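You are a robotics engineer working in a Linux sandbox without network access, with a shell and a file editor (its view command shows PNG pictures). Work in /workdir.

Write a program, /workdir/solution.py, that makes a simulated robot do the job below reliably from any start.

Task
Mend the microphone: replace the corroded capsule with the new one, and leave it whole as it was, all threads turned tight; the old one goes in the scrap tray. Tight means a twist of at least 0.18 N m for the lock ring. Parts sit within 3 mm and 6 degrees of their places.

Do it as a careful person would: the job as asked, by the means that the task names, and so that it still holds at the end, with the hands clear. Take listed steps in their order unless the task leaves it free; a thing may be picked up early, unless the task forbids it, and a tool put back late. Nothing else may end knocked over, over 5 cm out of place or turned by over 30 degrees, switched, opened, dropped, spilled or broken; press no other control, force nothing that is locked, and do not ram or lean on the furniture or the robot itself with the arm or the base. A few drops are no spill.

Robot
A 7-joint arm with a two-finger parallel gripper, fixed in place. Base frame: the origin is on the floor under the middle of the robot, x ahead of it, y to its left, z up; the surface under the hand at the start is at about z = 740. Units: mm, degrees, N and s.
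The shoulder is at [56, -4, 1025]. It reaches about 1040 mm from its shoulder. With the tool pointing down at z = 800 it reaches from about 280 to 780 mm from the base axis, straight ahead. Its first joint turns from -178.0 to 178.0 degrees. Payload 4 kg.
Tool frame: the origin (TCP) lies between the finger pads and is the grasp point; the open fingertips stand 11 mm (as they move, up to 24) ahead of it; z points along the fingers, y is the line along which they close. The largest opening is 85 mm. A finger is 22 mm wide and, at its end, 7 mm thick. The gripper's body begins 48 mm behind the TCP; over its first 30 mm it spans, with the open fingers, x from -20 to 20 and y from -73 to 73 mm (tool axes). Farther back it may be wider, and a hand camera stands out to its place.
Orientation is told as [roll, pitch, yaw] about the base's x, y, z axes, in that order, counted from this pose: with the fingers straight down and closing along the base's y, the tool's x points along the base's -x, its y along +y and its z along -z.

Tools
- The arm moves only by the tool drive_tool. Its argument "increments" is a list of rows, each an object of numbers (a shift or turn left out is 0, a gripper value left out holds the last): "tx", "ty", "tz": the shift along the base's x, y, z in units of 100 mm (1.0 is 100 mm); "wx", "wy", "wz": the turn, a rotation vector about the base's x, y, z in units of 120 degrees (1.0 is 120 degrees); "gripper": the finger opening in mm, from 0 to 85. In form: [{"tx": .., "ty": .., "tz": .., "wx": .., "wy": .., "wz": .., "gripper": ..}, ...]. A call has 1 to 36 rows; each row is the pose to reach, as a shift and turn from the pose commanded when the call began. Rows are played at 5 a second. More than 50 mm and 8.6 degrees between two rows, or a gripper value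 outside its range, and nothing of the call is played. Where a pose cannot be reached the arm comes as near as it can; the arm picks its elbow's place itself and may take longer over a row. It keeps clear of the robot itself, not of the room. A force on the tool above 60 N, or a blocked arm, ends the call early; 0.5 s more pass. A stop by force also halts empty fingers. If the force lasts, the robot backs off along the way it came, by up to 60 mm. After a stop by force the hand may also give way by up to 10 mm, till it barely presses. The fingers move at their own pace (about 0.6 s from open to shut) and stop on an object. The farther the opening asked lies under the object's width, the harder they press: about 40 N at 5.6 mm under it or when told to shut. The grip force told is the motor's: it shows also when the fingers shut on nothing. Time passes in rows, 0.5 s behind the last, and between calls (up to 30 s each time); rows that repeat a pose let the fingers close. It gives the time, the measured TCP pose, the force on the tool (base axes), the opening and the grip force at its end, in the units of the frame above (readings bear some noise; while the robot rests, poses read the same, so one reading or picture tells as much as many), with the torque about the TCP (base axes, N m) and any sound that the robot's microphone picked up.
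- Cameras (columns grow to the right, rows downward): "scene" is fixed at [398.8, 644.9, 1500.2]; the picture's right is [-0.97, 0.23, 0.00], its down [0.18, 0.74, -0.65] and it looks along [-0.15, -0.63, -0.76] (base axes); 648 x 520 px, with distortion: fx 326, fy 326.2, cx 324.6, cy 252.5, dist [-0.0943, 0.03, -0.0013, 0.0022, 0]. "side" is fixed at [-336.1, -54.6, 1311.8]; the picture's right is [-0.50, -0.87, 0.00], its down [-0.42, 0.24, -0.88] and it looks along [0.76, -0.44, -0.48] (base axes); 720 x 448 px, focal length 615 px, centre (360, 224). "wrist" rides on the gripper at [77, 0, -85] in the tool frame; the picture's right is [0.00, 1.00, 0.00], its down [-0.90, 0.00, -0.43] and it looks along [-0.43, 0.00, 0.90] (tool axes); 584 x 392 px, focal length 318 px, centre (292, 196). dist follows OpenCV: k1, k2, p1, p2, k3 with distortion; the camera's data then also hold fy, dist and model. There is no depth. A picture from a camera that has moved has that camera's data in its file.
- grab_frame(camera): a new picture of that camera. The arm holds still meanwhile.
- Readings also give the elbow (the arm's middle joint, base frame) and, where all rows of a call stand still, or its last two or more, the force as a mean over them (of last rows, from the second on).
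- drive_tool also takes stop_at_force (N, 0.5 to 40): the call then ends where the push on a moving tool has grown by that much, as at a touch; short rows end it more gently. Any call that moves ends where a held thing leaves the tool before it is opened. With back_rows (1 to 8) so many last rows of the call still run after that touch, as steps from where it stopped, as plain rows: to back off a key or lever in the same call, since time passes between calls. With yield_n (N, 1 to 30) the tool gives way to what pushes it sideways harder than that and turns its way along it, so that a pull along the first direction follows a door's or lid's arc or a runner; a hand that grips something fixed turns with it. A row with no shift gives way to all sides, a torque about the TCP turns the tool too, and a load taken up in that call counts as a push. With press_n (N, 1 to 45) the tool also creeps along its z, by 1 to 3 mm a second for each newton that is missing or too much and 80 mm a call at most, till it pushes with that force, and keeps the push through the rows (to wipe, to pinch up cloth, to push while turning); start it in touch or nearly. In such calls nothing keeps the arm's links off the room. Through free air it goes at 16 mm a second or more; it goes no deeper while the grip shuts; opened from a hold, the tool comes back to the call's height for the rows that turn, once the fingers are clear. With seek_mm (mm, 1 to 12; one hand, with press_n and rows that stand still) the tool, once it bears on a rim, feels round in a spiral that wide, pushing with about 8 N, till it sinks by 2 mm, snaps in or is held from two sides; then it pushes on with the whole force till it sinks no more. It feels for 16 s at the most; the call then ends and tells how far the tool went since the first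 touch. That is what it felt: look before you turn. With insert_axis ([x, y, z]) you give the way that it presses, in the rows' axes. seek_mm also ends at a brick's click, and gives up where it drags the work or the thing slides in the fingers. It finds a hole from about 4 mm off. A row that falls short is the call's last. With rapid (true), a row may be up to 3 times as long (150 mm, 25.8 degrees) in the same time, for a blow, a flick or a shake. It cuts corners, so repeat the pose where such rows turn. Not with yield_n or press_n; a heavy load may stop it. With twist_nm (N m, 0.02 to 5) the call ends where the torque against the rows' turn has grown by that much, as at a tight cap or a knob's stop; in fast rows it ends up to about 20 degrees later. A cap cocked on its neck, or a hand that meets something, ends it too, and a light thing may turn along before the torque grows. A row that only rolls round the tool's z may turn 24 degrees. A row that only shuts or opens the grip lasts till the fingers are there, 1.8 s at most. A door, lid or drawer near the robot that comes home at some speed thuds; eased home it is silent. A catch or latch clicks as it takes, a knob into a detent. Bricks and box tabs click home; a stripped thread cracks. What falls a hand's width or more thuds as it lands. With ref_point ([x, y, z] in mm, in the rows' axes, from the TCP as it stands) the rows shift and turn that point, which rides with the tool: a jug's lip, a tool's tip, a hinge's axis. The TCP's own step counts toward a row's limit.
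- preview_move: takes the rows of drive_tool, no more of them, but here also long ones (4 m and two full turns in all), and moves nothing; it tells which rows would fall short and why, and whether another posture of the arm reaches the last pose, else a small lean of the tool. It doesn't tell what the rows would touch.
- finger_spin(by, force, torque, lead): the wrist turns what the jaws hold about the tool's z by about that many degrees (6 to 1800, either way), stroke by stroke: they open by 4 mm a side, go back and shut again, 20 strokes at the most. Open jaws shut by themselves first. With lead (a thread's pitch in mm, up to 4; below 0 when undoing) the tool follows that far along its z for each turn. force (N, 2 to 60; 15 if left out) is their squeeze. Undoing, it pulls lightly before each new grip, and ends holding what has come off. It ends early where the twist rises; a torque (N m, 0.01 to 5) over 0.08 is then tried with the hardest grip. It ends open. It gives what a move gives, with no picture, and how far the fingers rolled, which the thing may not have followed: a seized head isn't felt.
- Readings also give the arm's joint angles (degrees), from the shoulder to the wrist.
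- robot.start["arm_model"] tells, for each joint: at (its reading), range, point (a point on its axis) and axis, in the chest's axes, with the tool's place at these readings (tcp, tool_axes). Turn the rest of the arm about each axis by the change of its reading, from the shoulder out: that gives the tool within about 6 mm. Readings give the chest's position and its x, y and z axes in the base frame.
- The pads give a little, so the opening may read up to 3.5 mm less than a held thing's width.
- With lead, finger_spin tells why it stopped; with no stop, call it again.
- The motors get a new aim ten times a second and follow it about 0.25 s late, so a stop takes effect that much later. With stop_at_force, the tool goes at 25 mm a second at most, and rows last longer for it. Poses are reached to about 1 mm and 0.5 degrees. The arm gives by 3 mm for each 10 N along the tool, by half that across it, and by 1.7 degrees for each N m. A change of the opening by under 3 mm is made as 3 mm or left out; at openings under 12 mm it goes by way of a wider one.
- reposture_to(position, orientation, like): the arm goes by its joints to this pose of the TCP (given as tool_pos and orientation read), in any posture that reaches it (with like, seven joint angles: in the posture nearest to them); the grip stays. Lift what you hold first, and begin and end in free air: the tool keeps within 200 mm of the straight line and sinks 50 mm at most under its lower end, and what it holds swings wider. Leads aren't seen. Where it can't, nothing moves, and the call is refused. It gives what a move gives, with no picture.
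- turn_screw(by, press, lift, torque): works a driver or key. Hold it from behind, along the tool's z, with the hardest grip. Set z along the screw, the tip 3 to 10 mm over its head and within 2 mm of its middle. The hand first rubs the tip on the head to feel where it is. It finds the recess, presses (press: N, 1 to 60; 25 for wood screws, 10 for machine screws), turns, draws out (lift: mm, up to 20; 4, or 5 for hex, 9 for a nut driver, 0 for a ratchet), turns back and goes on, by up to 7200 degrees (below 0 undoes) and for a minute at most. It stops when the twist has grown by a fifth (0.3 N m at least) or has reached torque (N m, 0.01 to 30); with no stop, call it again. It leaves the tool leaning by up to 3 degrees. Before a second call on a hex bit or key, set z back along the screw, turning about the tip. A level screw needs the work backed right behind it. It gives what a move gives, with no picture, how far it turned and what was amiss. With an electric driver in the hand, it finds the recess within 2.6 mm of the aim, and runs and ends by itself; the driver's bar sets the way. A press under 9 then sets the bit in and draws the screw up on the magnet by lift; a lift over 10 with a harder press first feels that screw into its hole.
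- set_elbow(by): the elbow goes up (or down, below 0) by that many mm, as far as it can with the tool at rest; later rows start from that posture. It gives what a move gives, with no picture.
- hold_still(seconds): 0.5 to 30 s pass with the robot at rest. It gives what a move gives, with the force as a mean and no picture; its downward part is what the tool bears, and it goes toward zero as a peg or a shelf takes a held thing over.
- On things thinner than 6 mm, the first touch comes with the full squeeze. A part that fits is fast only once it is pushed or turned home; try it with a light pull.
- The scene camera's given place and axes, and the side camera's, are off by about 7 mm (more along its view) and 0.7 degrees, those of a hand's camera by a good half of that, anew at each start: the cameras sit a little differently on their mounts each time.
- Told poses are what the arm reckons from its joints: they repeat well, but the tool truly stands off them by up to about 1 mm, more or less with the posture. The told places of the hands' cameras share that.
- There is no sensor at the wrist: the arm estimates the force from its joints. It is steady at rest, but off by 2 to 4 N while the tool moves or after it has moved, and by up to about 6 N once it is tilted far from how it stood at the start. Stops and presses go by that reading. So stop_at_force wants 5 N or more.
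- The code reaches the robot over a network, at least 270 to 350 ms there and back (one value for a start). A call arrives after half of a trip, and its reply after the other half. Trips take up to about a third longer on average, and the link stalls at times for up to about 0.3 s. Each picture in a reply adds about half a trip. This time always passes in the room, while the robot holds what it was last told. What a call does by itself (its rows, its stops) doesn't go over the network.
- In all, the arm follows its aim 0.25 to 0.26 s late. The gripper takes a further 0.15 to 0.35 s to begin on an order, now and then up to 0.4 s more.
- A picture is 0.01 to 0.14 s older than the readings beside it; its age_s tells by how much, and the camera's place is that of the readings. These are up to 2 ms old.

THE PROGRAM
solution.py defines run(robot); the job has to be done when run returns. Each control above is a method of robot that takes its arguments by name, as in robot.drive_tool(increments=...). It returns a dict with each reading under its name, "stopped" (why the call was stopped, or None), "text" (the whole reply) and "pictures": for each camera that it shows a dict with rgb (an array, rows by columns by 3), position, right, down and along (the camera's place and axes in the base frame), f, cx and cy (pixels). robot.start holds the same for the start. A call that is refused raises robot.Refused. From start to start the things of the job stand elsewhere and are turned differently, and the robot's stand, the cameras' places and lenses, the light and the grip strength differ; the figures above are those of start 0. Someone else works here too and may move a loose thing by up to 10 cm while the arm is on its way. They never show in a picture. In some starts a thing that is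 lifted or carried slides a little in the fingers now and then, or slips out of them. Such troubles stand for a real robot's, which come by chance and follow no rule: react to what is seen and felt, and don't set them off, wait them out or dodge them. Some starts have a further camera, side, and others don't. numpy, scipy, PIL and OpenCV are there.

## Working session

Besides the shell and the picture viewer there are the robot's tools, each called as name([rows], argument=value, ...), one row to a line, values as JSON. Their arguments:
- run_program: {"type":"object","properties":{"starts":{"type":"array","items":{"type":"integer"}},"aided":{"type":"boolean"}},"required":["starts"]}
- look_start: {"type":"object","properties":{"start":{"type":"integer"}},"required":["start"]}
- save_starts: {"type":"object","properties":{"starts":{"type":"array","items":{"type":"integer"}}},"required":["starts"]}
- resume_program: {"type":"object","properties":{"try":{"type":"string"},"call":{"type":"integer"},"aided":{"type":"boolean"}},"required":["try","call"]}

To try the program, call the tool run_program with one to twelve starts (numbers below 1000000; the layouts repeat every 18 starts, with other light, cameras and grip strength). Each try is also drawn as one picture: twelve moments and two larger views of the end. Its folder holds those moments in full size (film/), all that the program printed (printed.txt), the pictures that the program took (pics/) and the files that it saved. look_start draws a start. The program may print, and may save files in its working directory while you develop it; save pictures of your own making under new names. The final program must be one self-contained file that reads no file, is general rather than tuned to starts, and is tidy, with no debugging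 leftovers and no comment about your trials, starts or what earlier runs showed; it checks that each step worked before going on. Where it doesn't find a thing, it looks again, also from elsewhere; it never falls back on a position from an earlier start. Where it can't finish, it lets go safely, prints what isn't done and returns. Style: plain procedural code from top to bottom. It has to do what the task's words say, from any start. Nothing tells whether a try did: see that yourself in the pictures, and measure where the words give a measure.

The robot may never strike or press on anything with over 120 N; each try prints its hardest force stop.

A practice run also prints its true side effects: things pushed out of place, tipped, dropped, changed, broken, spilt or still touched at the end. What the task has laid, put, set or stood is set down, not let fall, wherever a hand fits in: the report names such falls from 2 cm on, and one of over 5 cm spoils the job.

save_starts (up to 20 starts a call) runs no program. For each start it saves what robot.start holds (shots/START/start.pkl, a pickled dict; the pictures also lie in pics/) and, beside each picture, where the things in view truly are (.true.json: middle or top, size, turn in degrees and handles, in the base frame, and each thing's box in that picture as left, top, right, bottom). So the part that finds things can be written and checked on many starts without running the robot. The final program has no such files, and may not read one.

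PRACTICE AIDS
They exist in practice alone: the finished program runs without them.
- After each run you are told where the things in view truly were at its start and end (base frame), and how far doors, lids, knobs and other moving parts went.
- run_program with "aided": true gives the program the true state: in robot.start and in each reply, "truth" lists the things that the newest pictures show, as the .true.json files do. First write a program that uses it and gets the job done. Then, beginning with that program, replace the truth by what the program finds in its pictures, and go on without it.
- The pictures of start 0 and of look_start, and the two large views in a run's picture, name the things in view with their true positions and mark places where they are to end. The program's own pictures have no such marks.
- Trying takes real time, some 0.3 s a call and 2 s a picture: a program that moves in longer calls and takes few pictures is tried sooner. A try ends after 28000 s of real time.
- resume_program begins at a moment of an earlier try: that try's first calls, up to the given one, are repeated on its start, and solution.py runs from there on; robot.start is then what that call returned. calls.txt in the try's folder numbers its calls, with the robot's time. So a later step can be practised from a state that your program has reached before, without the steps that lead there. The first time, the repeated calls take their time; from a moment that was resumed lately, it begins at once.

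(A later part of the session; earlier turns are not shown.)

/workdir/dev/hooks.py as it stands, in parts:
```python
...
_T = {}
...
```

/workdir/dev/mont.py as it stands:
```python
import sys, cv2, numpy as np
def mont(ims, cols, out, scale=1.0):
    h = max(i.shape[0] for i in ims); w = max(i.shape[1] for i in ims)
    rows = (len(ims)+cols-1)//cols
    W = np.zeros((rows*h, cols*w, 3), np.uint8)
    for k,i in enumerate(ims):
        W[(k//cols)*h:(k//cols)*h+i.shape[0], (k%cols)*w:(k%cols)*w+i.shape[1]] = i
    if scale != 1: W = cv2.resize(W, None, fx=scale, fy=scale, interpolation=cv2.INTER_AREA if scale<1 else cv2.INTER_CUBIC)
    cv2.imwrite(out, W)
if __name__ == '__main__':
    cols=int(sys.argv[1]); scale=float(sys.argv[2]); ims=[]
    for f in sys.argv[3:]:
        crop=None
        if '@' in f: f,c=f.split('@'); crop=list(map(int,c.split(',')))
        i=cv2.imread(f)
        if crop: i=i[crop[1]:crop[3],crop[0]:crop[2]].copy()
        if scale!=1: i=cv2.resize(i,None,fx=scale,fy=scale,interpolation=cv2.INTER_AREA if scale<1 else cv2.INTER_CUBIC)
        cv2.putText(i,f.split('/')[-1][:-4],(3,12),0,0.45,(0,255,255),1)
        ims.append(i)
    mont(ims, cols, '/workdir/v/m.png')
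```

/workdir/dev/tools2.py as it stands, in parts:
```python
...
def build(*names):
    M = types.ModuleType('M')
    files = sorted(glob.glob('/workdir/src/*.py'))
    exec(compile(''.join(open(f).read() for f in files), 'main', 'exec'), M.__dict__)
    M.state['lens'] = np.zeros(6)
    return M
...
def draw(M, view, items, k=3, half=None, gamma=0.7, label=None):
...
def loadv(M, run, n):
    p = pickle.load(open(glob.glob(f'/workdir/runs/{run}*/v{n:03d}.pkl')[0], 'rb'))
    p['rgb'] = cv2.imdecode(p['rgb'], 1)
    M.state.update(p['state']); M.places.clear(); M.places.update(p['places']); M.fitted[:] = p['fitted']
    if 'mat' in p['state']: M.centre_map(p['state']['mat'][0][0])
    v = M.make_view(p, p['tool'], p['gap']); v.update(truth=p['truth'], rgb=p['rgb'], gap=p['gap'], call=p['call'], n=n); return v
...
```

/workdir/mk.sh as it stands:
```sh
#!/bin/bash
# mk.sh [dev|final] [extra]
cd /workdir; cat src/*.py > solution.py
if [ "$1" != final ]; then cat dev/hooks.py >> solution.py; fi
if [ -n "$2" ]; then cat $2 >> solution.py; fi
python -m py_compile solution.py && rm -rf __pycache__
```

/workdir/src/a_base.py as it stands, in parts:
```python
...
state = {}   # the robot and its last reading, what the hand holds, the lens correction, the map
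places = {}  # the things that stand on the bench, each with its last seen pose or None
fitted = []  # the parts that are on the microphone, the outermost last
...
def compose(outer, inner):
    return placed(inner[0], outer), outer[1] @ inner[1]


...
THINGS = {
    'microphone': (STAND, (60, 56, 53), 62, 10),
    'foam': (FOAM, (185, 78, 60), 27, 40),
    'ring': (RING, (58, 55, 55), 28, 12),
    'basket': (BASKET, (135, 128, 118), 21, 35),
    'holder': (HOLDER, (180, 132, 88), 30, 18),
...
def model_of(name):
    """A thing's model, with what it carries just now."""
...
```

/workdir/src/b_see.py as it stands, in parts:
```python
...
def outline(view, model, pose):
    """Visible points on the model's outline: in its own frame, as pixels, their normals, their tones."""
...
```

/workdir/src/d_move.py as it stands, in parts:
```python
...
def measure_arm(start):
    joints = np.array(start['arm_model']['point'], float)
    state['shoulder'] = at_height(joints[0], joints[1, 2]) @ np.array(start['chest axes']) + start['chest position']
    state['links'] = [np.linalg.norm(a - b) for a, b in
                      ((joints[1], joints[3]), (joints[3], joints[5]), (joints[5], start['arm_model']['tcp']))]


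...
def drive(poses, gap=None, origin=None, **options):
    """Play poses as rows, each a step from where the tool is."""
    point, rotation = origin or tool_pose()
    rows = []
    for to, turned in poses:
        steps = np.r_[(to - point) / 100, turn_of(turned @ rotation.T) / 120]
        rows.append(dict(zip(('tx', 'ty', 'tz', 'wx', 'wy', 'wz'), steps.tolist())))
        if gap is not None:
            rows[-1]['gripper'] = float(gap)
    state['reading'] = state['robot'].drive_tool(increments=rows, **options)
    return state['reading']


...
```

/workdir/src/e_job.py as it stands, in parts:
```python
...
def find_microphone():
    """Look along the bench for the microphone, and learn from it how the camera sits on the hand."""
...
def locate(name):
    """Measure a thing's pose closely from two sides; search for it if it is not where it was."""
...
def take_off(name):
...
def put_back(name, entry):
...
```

```bash
cd /workdir; grep -v "^ *fit (v.*q 0.[6-9]" runs/014_start0/log.txt | sed -n 26,175p | cut -c1-230 | sed 's/stopped in row.*/STOP/; s/drive_tool //'
```

```text
  < locate (v19, v20) <[  47.5 -558.3  740. ] yaw 96.2 tilt 0.0> T [48.0, -558.0, 749.0] y-174.0 t0
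  > standing_capsule (v19, v20) #60 t136
    fit (v19, v20) moved [ 1.  -0.7  0. ] turn [0.  0.  0.1] q 0.20
  < standing_capsule None T [140.0, -539.0, 750.0] y101.0 t100
  > locate new capsule #60 t136
  < locate (v21, v22) <[ 147.6 -537.4  749. ] yaw 101.3 tilt 78.3> T [140.0, -539.0, 750.0] y101.0 t100
  > holder_approach .. <[-6.5  0.  18.3] yaw 90.0 tilt 46.7> #65 t146
  < holder_approach <[  47.5 -558.3  782. ] yaw -90.0 tilt 0.0>
  > pick_up new capsule <[ 158.7 -535.1  764.8] yaw -168.7 tilt 55.0> 46 33 #65 t146
    > close_on new capsule <[ 148.9 -537.6  749. ] yaw 100.3 tilt 78.3> <[ 160.  -535.6  764.8] yaw -169.7 tilt 55.0> 33 #67 t152
    < close_on True hold <[-6.5  0.  19.1] yaw 89.7 tilt 47.0> world <[ 149.  -538.2  749. ] yaw 100.3 tilt 78.3> T [140.0, -540.0, 751.0] y101.0 t101
  < pick_up True
  > measure_hold v24 .. #79 t177
  < measure_hold None hold <[-4.8  0.4 18.5] yaw 89.8 tilt 46.4> world <[  48.5 -558.9  815.7] yaw -90.1 tilt 0.3> T [47.0, -559.0, 807.0] y-89.0 t1
  #85 {'stop_at_force': 6} t 184.80 [64.3, -558.9, 791.5] F [1.4, -1.7, -1.0] Mz -0.14 gap 32.80 [] STOP
  > locate holder #87 t188
  < locate (v25, v26) <[  47.4 -558.6  740. ] yaw 96.3 tilt 0.0> T [48.0, -558.0, 749.0] y-174.0 t0
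  > standing_capsule (v25, v26) #92 t199
  < standing_capsule <[  46.1 -559.   782. ] yaw 90.8 tilt 0.0> T [47.0, -559.0, 773.0] y-89.0 t0
< stand_capsule <[  46.1 -559.   782. ] yaw 90.8 tilt 0.0>
> take_off foam #92 t199
  > survey #92 t199
  > parking foam #98 t214
  < parking <[ 123.9 -476.6  772. ] yaw -82.4 tilt 0.0>
  > locate microphone #98 t214
  < locate (v30, v31) <[ 225.3 -388.5  740. ] yaw 0.0 tilt 0.0> T [226.0, -388.0, 783.0] y-167.0 t0
  > close_on foam <[ 225.3 -388.5  834. ] yaw 0.0 tilt 0.0> <[ 225.3 -388.5  866. ] yaw -67.0 tilt 0.0> 58 #104 t232
  < close_on True hold <[-0.2  0.  31.6] yaw -66.5 tilt 0.1> world <[ 225.1 -388.6  834. ] yaw -0.0 tilt 0.0> T [225.0, -388.0, 863.0] y-168.0 t0
  > set_down <[ 123.9 -476.6  772. ] yaw -82.4 tilt 0.0> 80 #112 t246
    #116 {'stop_at_force': 6} t 253.60 [124.3, -476.4, 771.7] F [2.2, -0.3, -2.4] Mz -0.03 gap 56.80 [] STOP
> take_off ring #118 t257
  > survey #118 t257
  > parking ring #124 t271
  < parking <[ 343.9 -336.6  764. ] yaw -4.9 tilt 0.0>
  > locate microphone #124 t271
  < locate (v35, v36) <[ 225.5 -388.3  740. ] yaw 0.0 tilt 0.0> T [226.0, -388.0, 783.0] y-167.0 t0
  > close_on ring <[ 225.5 -388.3  812. ] yaw 0.0 tilt 0.0> <[ 225.5 -388.3  836. ] yaw -66.9 tilt 0.0> 58 #130 t289
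  < close_on True hold <[-0.2  0.  24.7] yaw -66.8 tilt 0.1> world <[ 225.8 -388.2  812. ] yaw 0.0 tilt 0.0> T [226.0, -388.0, 820.0] y-167.0 t0
  > unscrew #137 t300
    #138 {} t 301.10 [225.8, -388.3, 836.7] F [1.7, 2.3, 8.9] Mz 0.07 gap 56.80 [] 
    #139 {} t 303.70 [226.1, -388.0, 836.8] F [0.0, 1.9, 9.4] Mz 0.00 gap 56.80 [] 
    #141 finger_spin {'by': -1800, 'force': 30, 'lead': -1} t 380.90 [225.8, -388.2, 839.7] F [0.6, -0.1, -2.2] Mz -0.04 gap 71.20 ['fingers rolled: -880.0'] 
    #142 finger_spin {'by': -1800, 'force': 30, 'lead': -1} t 400.50 [225.2, -387.7, 845.4] F [2.4, -1.1, -2.3] Mz 0.03 gap 56.80 ['fingers rolled: -180.0'] it has come off its thread and is still held
  > set_down <[ 343.9 -336.6  764. ] yaw -4.9 tilt 0.0> 80 #143 t405
    #148 {'stop_at_force': 6} t 418.80 [343.7, -337.3, 765.3] F [3.1, -1.9, -2.2] Mz 0.01 gap 56.80 [] STOP
> take_off basket #150 t422
  > survey #150 t422
  > parking basket #157 t438
  < parking <[ 223.9 -516.6  786. ] yaw -72.4 tilt 0.0>
  > locate microphone #157 t438
  < locate (v40, v41) <[ 225.3 -388.4  740. ] yaw 0.0 tilt 0.0> T [226.0, -388.0, 783.0] y-167.0 t0
  > close_on basket <[ 225.3 -388.4  820. ] yaw 0.0 tilt 0.0> <[ 225.3 -388.4  866. ] yaw -67.0 tilt 0.0> 41 #163 t457
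  < close_on True hold <[ 0.2  0.  46.5] yaw -66.9 tilt 0.1> world <[ 225.4 -388.4  820. ] yaw 0.0 tilt 0.0> T [226.0, -388.0, 850.0] y-167.0 t0
  > set_down <[ 223.9 -516.6  786. ] yaw -72.4 tilt 0.0> 63 #167 t467
    #171 {'stop_at_force': 6} t 474.10 [224.0, -516.9, 786.3] F [2.1, -1.0, -0.5] Mz 0.12 gap 41.20 [] STOP
> scrap_old_capsule #173 t477
  > locate tray #173 t477
  < locate (v42, v43) <[ 374.3 -535.   740. ] yaw -180.0 tilt 0.0> T [375.0, -535.0, 751.0] y180.0 t0
  > locate microphone #178 t490
  < locate (v44, v45) <[ 225.3 -388.5  740. ] yaw 13.1 tilt 0.0> T [226.0, -388.0, 783.0] y-167.0 t0
  > close_on old capsule <[ 225.3 -388.5  850. ] yaw 13.1 tilt 0.0> <[ 225.3 -388.5  860. ] yaw 13.1 tilt 0.0> 12 #185 t510
  < close_on True hold <[-0.   0.   9.9] yaw 0.0 tilt 0.4> world <[ 225.3 -388.4  850. ] yaw 13.1 tilt 0.0> T [226.0, -388.0, 842.0] y13.0 t1
  #193 {} t 523.10 [225.5, -388.9, 884.5] F [2.2, -0.9, -2.4] Mz -0.16 gap 12.00 ['heard: pop'] 
  #198 {'stop_at_force': 6} t 536.50 [374.1, -535.3, 787.2] F [2.1, -0.7, -0.9] Mz -0.06 gap 12.00 [] STOP
> fit_new_capsule #200 t540
  > locate microphone #200 t540
  < locate (v46, v47) <[ 225.2 -388.6  740. ] yaw 12.4 tilt 0.0> T [226.0, -388.0, 783.0] y-167.0 t0
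  > stand_capsule #205 t553
    > locate holder #205 t553
    < locate (v48, v49) <[  47.5 -558.3  740. ] yaw 96.3 tilt 0.0> T [48.0, -558.0, 749.0] y-174.0 t0
    > standing_capsule (v48, v49) #210 t565
    < standing_capsule <[  46.1 -558.7  782. ] yaw 90.6 tilt 0.0> T [47.0, -559.0, 773.0] y-89.0 t0
  < stand_capsule <[  46.1 -558.7  782. ] yaw 90.6 tilt 0.0>
  > close_on new capsule <[  46.1 -558.7  782. ] yaw 90.6 tilt 0.0> <[  46.1 -558.7  792. ] yaw -89.4 tilt 0.0> 12 #211 t570
  < close_on True hold <[-0.3  0.  10.4] yaw 180.0 tilt 0.2> world <[  46.6 -558.7  782. ] yaw 90.6 tilt 0.0> T [47.0, -559.0, 773.0] y-89.0 t0
  > put_on new capsule 10 #218 t580
    > measure_hold v50 .. #222 t588
      fit (v50) moved [ 13.2   0.6 -12.8] turn [ 0.  -5.7  0. ] q 0.27
    < measure_hold None hold <[-0.3  0.  10.4] yaw 180.0 tilt 0.2> world <[ 224.8 -388.5  885.1] yaw -167.9 tilt 0.2> T [225.0, -389.0, 876.0] y12.0 t0
    #227 {'stop_at_force': 8.0} t 593.60 [226.4, -388.2, 869.2] F [2.1, -0.1, 0.2] Mz -0.05 gap 12.00 [] STOP
  < put_on 8.80 T [226.0, -388.0, 850.0] y13.0 t1
  #228 {'press_n': 25} t 596.00 [226.4, -387.9, 860.1] F [0.0, 6.8, 22.4] Mz 0.11 gap 12.00 ['heard: snap'] 
  #229 {} t 597.00 [226.4, -387.9, 860.1] F [2.1, 3.7, 9.4] Mz 0.05 gap 12.00 [] 
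> put_back basket 47 #231 t600
  > locate microphone #231 t600
  < locate (v51, v52) <[ 225.4 -388.4  740. ] yaw 12.6 tilt 0.0> T [226.0, -388.0, 783.0] y-167.0 t0
  > locate basket #236 t610
  < locate (v53, v54) <[ 223.6 -517.1  740. ] yaw -5.2 tilt 0.0> T [224.0, -517.0, 770.0] y-173.0 t0
  > pick_up basket <[ 223.6 -517.1  786. ] yaw -72.5 tilt 0.0> 63 41 #241 t620
    > close_on basket <[ 223.6 -517.1  740. ] yaw -5.2 tilt 0.0> <[ 223.6 -517.1  786. ] yaw -72.5 tilt 0.0> 41 #243 t625
    < close_on True hold <[-1.1  0.  47.1] yaw -67.5 tilt 0.2> world <[ 224.1 -516.9  740. ] yaw -5.2 tilt 0.0> T [224.0, -517.0, 770.0] y-173.0 t0
  < pick_up True
  > put_on basket 47 #250 t636
    > measure_hold v56 .. #253 t641
    < measure_hold None hold <[-1.   0.7 46.4] yaw -67.5 tilt 1.3> world <[ 224.1 -388.3  892.6] yaw 12.5 tilt 1.4> T [225.0, -388.0, 922.0] y-155.0 t0
    #259 {'stop_at_force': 8.0} t 649.80 [226.1, -389.3, 866.9] F [3.3, -0.9, -0.3] Mz 0.13 gap 41.20 [] STOP
  < put_on -0.20 T [226.0, -389.0, 850.0] y-155.0 t0
> put_back ring 68 #261 t653
  > locate microphone #261 t653
  < locate (v57, v58) <[ 225.3 -388.7  740. ] yaw 12.6 tilt 0.0> T [226.0, -388.0, 783.0] y-167.0 t0
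  > locate ring #266 t665
  < locate (v59, v60) <[ 342.9 -337.5  740. ] yaw -157.2 tilt 0.0> T [344.0, -337.0, 748.0] y74.0 t0
  > pick_up ring <[ 342.9 -337.5  764. ] yaw -95.0 tilt 0.0> 80 58 #271 t675
    > close_on ring <[ 342.8 -337.9  740. ] yaw -157.2 tilt 0.0> <[ 342.8 -337.9  764. ] yaw -95.0 tilt 0.0> 58 #274 t683
    < close_on True hold <[-0.3  0.  24.1] yaw 62.3 tilt 0.1> world <[ 342.4 -337.9  740. ] yaw -157.2 tilt 0.0> T [343.0, -337.0, 748.0] y74.0 t0
  < pick_up True
  > put_on ring 68 #281 t694
    > measure_hold v62 .. #284 t698
    < measure_hold None hold <[-0.6  0.2 24.3] yaw 62.3 tilt 0.5> world <[ 225.  -388.7  904.6] yaw -167.6 tilt 0.7> T [226.0, -388.0, 913.0] y64.0 t0
    #290 {'stop_at_force': 8.0} t 707.00 [225.3, -389.4, 839.0] F [2.7, -0.6, -1.9] Mz 0.08 gap 56.80 [] STOP
  < put_on 2.90 T [226.0, -388.0, 823.0] y64.0 t0
  #291 finger_spin {'by': 1800, 'force': 20, 'lead': 1, 'torque': 0.25} t 770.90 [225.2, -388.2, 838.1] F [0.9, -1.0, -1.9] Mz 0.01 gap 71.20 ['fingers rolled: 900.0'] 
  #292 finger_spin {'by': 1800, 'force': 20, 'lead': 1, 'torque': 0.25} t 806.70 [224.9, -387.7, 838.1] F [1.9, -1.4, -2.8] Mz -0.02 gap 71.20 ['fingers rolled: 180.0'] the twist at the wrist rose to the torque asked for
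> put_back foam 46 #294 t810
  > locate microphone #294 t810
  < locate (v63, v64) <[ 224.6 -388.5  740. ] yaw 12.6 tilt 0.0> T [225.0, -388.0, 783.0] y-166.0 t0
  > locate foam #299 t821
  < locate (v65, v66) <[ 123.9 -475.9  740. ] yaw -16.1 tilt 0.0> T [125.0, -476.0, 768.0] y176.0 t0
  > pick_up foam <[ 123.9 -475.9  772. ] yaw -82.4 tilt 0.0> 80 58 #304 t832
    > close_on foam <[ 123.7 -475.8  740. ] yaw -16.1 tilt 0.0> <[ 123.7 -475.8  772. ] yaw -82.4 tilt 0.0> 58 #306 t837
    < close_on False hold <[-0.6  0.2 24.3] yaw 62.3 tilt 0.5> world <[ 123.8 -474.6  797.4] yaw -144.3 tilt 0.6> 
  < pick_up False
Traceback (most recent call last):
  File "solution.py", line 1066, in run
    try: _run(r)
         ~~~~^^^
  File "solution.py", line 988, in run
    put_back('foam', 46)
    ~~~~~~~~^^^^^^^^^^^^
  File "solution.py", line 1034, in g
    try: r = f(*a, **k)
             ~^^^^^^^^^
  File "solution.py", line 962, in put_back
    raise RuntimeError('miss')
RuntimeError: miss
```

```bash
cd /workdir; tail -12 runs/014_start0/calls.txt | cut -c1-260; ls runs/014_start0 | grep -v pkl; cd dev; cat > sv.py <<'E'
# sv.py run cols scale n[:name] ...  draws known things on saved views
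from tools2 import *
M=build(); run=sys.argv[1]; cols=int(sys.argv[2]); k=float(sys.argv[3]); ims=[]
for a in sys.argv[4:]:
    v=loadv(M,run,int(a)); items=[(M.model_of(n),p) for n,p in M.places.items() if p]
    im=draw(M,v,items,k,label=f'v{a} #{v["call"]}')
    if M.state['held']:
        for u in M.outline(dict(v,hidden=v['fingers']),M.THINGS[M.state['held']][0],M.compose(v['tool'],M.state['hold']))[1]: cv2.circle(im,tuple(int((x+.5)*k) for x in u),1,(255,0,255),-1)
    ims.append(im)
mont(ims,cols,'/workdir/v/m.png')
E
python sv.py 014 3 1 24 50 56 62 67 66
```

```text
304 831.8 s grab_frame
305 837.1 s drive_tool
306 837.4 s grab_frame
307 838.5 s drive_tool
308 839.5 s drive_tool
309 840.5 s drive_tool
310 841.5 s drive_tool
311 844.0 s drive_tool
312 845.8 s drive_tool
313 848.2 s drive_tool
314 850.3 s drive_tool
315 851.5 s drive_tool
calls.txt
film
film.png
log.txt
pics
printed.txt
solution.py
```

View /workdir/v/m.png

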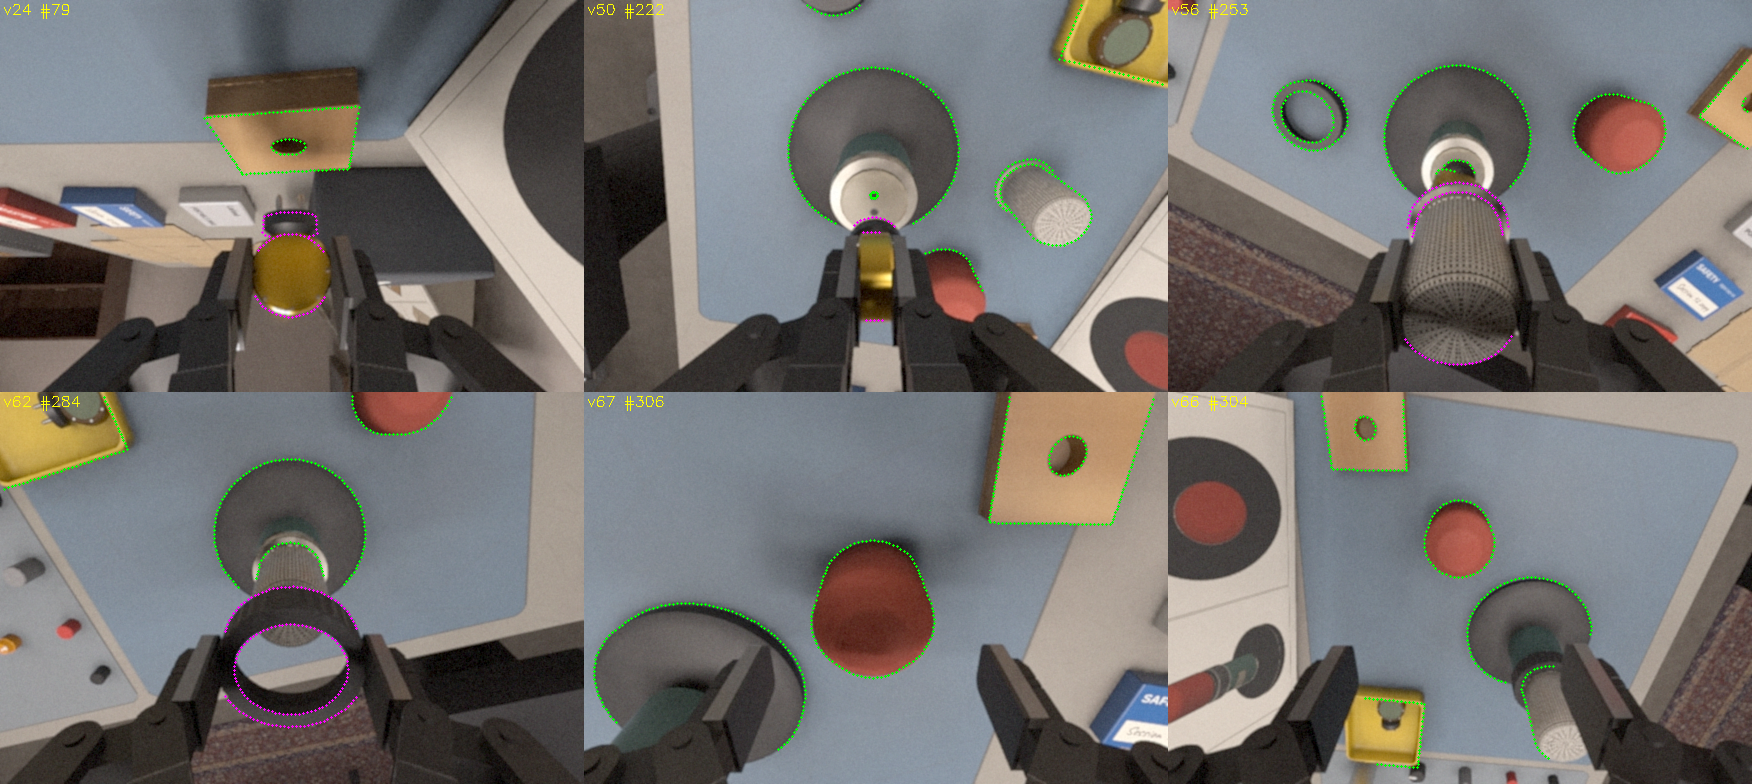

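```bash
cd /workdir; cat > dev/x1.py <<'E'
def _run(robot):
    state.update({'robot': robot, 'reading': robot.start, 'lens': np.zeros(6), 'held': None, 'holder filled': False})
    places.update(dict.fromkeys(('microphone', 'holder', 'tray', 'new capsule')))
    fitted[:] = ['old capsule', 'basket', 'ring', 'foam']
    measure_arm(robot.start)
    find_microphone()
    _T['verbose'] = True
    take_off('foam')
    put_back('foam', 46)
    locate('microphone')
E
./mk.sh dev dev/x1.py
```

```text
(no output)
```

run_program(starts=[0], aided=true)

```text
start 0: the program ran to its end; ended at 153 s after 69 calls; force stops 0; side effects: none; picture: runs/015_start0/film.png
truly, at the start (base frame, mm): studio microphone middle [226.0, -388.0, 783.0], turned -167.0 degrees; foam windshield middle [226.0, -388.0, 862.0], turned -167.0 degrees; capsule middle [103.0, -546.0, 750.0], turned -20.0 degrees; lock ring middle [226.0, -388.0, 820.0], turned -167.0 degrees; scrap tray top [375.0, -535.0, 744.0], turned 0.0 degrees; terminal nut middle [460.0, -300.0, 748.0], turned 180.0 degrees; terminal nut middle [460.0, -360.0, 748.0], turned 180.0 degrees; fuse cap middle [460.0, -425.0, 753.0], turned 180.0 degrees; lamp lens middle [530.0, -360.0, 749.0], turned 180.0 degrees; pointer knob middle [460.0, -490.0, 748.0], turned -180.0 degrees; pointer knob middle [530.0, -425.0, 748.0], turned -180.0 degrees; scrap tray middle [375.0, -535.0, 751.0], turned 180.0 degrees; screening can middle [460.0, -560.0, 769.0], turned -180.0 degrees; pointer knob middle [530.0, -490.0, 748.0], turned -180.0 degrees; screening can middle [530.0, -560.0, 769.0], turned -180.0 degrees
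truly, at the end (base frame, mm): studio microphone middle [226.0, -388.0, 783.0], turned -167.0 degrees; mesh basket middle [226.0, -388.0, 850.0], turned -167.0 degrees; foam windshield middle [224.0, -518.0, 768.0], turned -174.0 degrees; capsule middle [103.0, -546.0, 750.0], turned -20.0 degrees; lock ring middle [226.0, -388.0, 820.0], turned -167.0 degrees; scrap tray top [375.0, -535.0, 744.0], turned 0.0 degrees; scrap tray middle [375.0, -535.0, 751.0], turned 180.0 degrees; capsule holder middle [48.0, -558.0, 749.0], turned -174.0 degrees; leaflet middle [238.0, -730.0, 873.0], turned 176.0 degrees; screening can middle [460.0, -560.0, 769.0], turned -180.0 degrees; pointer knob middle [460.0, -490.0, 748.0], turned -180.0 degrees; fuse cap middle [460.0, -425.0, 753.0], turned 180.0 degrees; terminal nut middle [460.0, -360.0, 748.0], turned 180.0 degrees; label middle [-75.0, -586.0, 815.0], turned 180.0 degrees; screening can middle [530.0, -560.0, 769.0], turned -180.0 degrees; pointer knob middle [530.0, -490.0, 748.0], turned -180.0 degrees
truly, parts that move: mailer left inner wall turns from 90 (shut) to 0 (open) degrees: 0 at the start, 0 to 0 on the way, 0 at the end; mailer left wall top turns from 90 (shut) to 0 (open) degrees: 0 at the start, 0 to 0 on the way, 0 at the end
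Traceback (most recent call last):
  File "solution.py", line 1066, in run
    try: _run(r)
         ~~~~^^^
  File "solution.py", line 1078, in _run
    put_back('foam', 46)
    ~~~~~~~~^^^^^^^^^^^^
  File "solution.py", line 1034, in g
    try: r = f(*a, **k)
             ~^^^^^^^^^
  File "solution.py", line 962, in put_back
    raise RuntimeError('miss')
RuntimeError: miss

calls 69 pics 20 sim 152.8 real 96
```

```bash
cd /workdir; cat > lg.sh <<'E'
#!/bin/bash
# lg.sh run from to
grep -v "^ *fit (v.*q 0.[6-9]" runs/$1*/log.txt | sed -n "${2:-1},${3:-999}p" | cut -c1-${4:-200} | sed 's/stopped in row.*/STOP/; s/drive_tool //'
E
chmod +x lg.sh; ./lg.sh 015 17 120 150
```

```text
    #32 {} t 79.80 [224.7, -388.3, 930.8] F [2.6, 0.2, -1.6] Mz 0.04 gap 85.20 [] 
  < locate (v14, v15) <[ 225.4 -388.2  740. ] yaw 0.0 tilt 0.0> T [226.0, -388.0, 783.0] y-167.0 t0
  #34 {} t 84.40 [225.9, -387.9, 922.6] F [2.0, 0.5, -2.2] Mz 0.03 gap 82.40 [] 
  > close_on foam <[ 225.4 -388.2  834. ] yaw 0.0 tilt 0.0> <[ 225.4 -388.2  866. ] yaw -66.9 tilt 0.0> 58 #34 t84
    #35 {} t 85.50 [225.5, -387.9, 923.5] F [2.7, 0.1, -2.1] Mz -0.01 gap 82.40 [] 
    #36 {} t 86.40 [225.3, -388.6, 921.9] F [2.7, 0.0, -2.8] Mz 0.01 gap 82.40 [] 
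    #37 {} t 87.40 [225.4, -388.0, 923.1] F [2.6, -0.3, -2.6] Mz -0.03 gap 82.40 [] 
    #38 {} t 88.40 [225.3, -388.1, 922.1] F [2.4, -0.2, -2.7] Mz -0.01 gap 82.40 [] 
    #39 {'stop_at_force': 8.0} t 91.20 [225.2, -388.1, 874.0] F [1.6, -0.3, -2.4] Mz 0.11 gap 82.40 [] 
    #40 {'stop_at_force': 8.0} t 93.00 [225.8, -388.6, 866.1] F [2.6, 0.0, -2.7] Mz 0.04 gap 82.40 [] 
    #41 {} t 95.20 [225.6, -388.7, 866.6] F [2.6, -1.1, -2.5] Mz -0.03 gap 57.20 [] 
  < close_on True hold <[-0.9  0.  32.6] yaw -66.9 tilt 0.5> world <[ 225.3 -388.2  834. ] yaw -0.0 tilt 0.0> T [226.0, -388.0, 863.0] y-167.0 t0
  #42 {'stop_at_force': 12} t 99.20 [225.4, -388.4, 944.4] F [2.3, -1.1, -2.4] Mz -0.05 gap 57.20 [] 
  > set_down <[ 223.9 -516.7  772. ] yaw -72.4 tilt 0.0> 80 #42 t99
    #43 {} t 102.20 [224.2, -516.7, 797.0] F [2.8, -1.4, -0.4] Mz -0.07 gap 57.20 [] 
    #44 {} t 103.20 [223.9, -516.4, 797.2] F [3.0, -1.2, -1.4] Mz -0.07 gap 57.20 [] 
    #45 {'stop_at_force': 6} t 104.90 [223.9, -517.0, 775.4] F [2.6, -0.5, -2.4] Mz 0.02 gap 57.20 [] 
    #46 {'stop_at_force': 6} t 106.60 [223.8, -517.1, 772.6] F [1.7, -0.4, -1.3] Mz -0.01 gap 57.20 [] STOP
    #47 {} t 108.60 [223.7, -517.1, 772.6] F [1.9, -0.7, -1.9] Mz 0.00 gap 80.00 [] 
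    #48 {} t 109.80 [224.1, -516.5, 823.4] F [2.1, 0.4, -2.8] Mz -0.06 gap 80.00 [] 
> put_back foam 46 #48 t110
  > locate microphone #48 t110
    #49 {} t 114.80 [225.8, -388.0, 918.5] F [1.4, 0.1, -2.2] Mz 0.04 gap 80.00 [] 
    #51 {} t 120.90 [224.6, -388.5, 945.7] F [2.3, 0.0, -1.7] Mz -0.06 gap 80.00 [] 
    #52 {} t 122.90 [224.4, -388.5, 920.3] F [1.8, -2.6, -1.6] Mz 0.07 gap 80.00 [] 
  < locate (v16, v17) <[ 225.5 -388.2  740. ] yaw 0.0 tilt 0.0> T [226.0, -388.0, 783.0] y-167.0 t0
  > locate foam #53 t123
    #54 {} t 125.40 [224.2, -516.6, 945.3] F [2.2, -0.4, -3.2] Mz -0.07 gap 80.00 [] 
    #56 {} t 131.40 [223.1, -516.3, 944.7] F [2.3, -1.7, -1.3] Mz -0.06 gap 80.00 [] 
    #57 {} t 133.20 [222.8, -516.2, 944.7] F [1.8, -0.3, -2.9] Mz -0.03 gap 80.00 [] 
  < locate (v18, v19) <[ 223.4 -516.8  740. ] yaw -5.5 tilt 0.0> T [224.0, -517.0, 768.0] y-173.0 t0
  > pick_up foam <[ 223.4 -516.8  772. ] yaw -72.5 tilt 0.0> 80 58 #58 t133
    #59 {} t 138.60 [224.1, -517.0, 822.7] F [2.3, -1.4, -1.6] Mz 0.01 gap 80.00 [] 
    > close_on foam <[ 223.2 -516.7  740. ] yaw -5.5 tilt 0.0> <[ 223.2 -516.7  772. ] yaw -72.5 tilt 0.0> 58 #60 t139
      #61 {} t 140.00 [222.8, -516.1, 822.7] F [2.1, -0.5, -2.0] Mz 0.04 gap 80.00 [] 
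      #62 {} t 141.00 [223.3, -516.8, 822.2] F [2.5, -0.5, -2.6] Mz 0.04 gap 80.00 [] 
      #63 {} t 142.00 [223.6, -516.7, 822.6] F [1.8, -0.2, -3.0] Mz 0.03 gap 80.00 [] 
      #64 {} t 143.00 [223.0, -517.2, 822.9] F [2.2, 0.1, -2.6] Mz 0.03 gap 80.00 [] 
      #65 {'stop_at_force': 8.0} t 145.60 [223.3, -515.3, 780.2] F [2.1, -1.3, -2.0] Mz 0.02 gap 80.00 [] 
      #66 {'stop_at_force': 8.0} t 147.40 [223.3, -517.6, 771.4] F [1.7, -0.1, -1.6] Mz 0.03 gap 80.00 [] 
      #67 {} t 149.30 [223.2, -518.0, 772.3] F [1.9, -1.3, -0.8] Mz -0.02 gap 32.80 [] 
      #68 {} t 151.60 [223.2, -517.6, 771.8] F [1.8, -0.8, -2.5] Mz -0.03 gap 80.40 [] 
      #69 {} t 152.80 [223.5, -517.7, 822.7] F [2.9, -1.2, -2.0] Mz -0.18 gap 80.40 [] 
    < close_on False hold <[-0.9  0.  32.6] yaw -66.9 tilt 0.5> world <[ 223.2 -516.9  790.1] yaw -5.8 tilt 0.4> 
  < pick_up False
Traceback (most recent call last):
  File "solution.py", line 1066, in run
    try: _run(r)
         ~~~~^^^
  File "solution.py", line 1078, in _run
    put_back('foam', 46)
    ~~~~~~~~^^^^^^^^^^^^
  File "solution.py", line 1034, in g
    try: r = f(*a, **k)
             ~^^^^^^^^^
  File "solution.py", line 962, in put_back
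    raise RuntimeError('miss')
RuntimeError: miss
```

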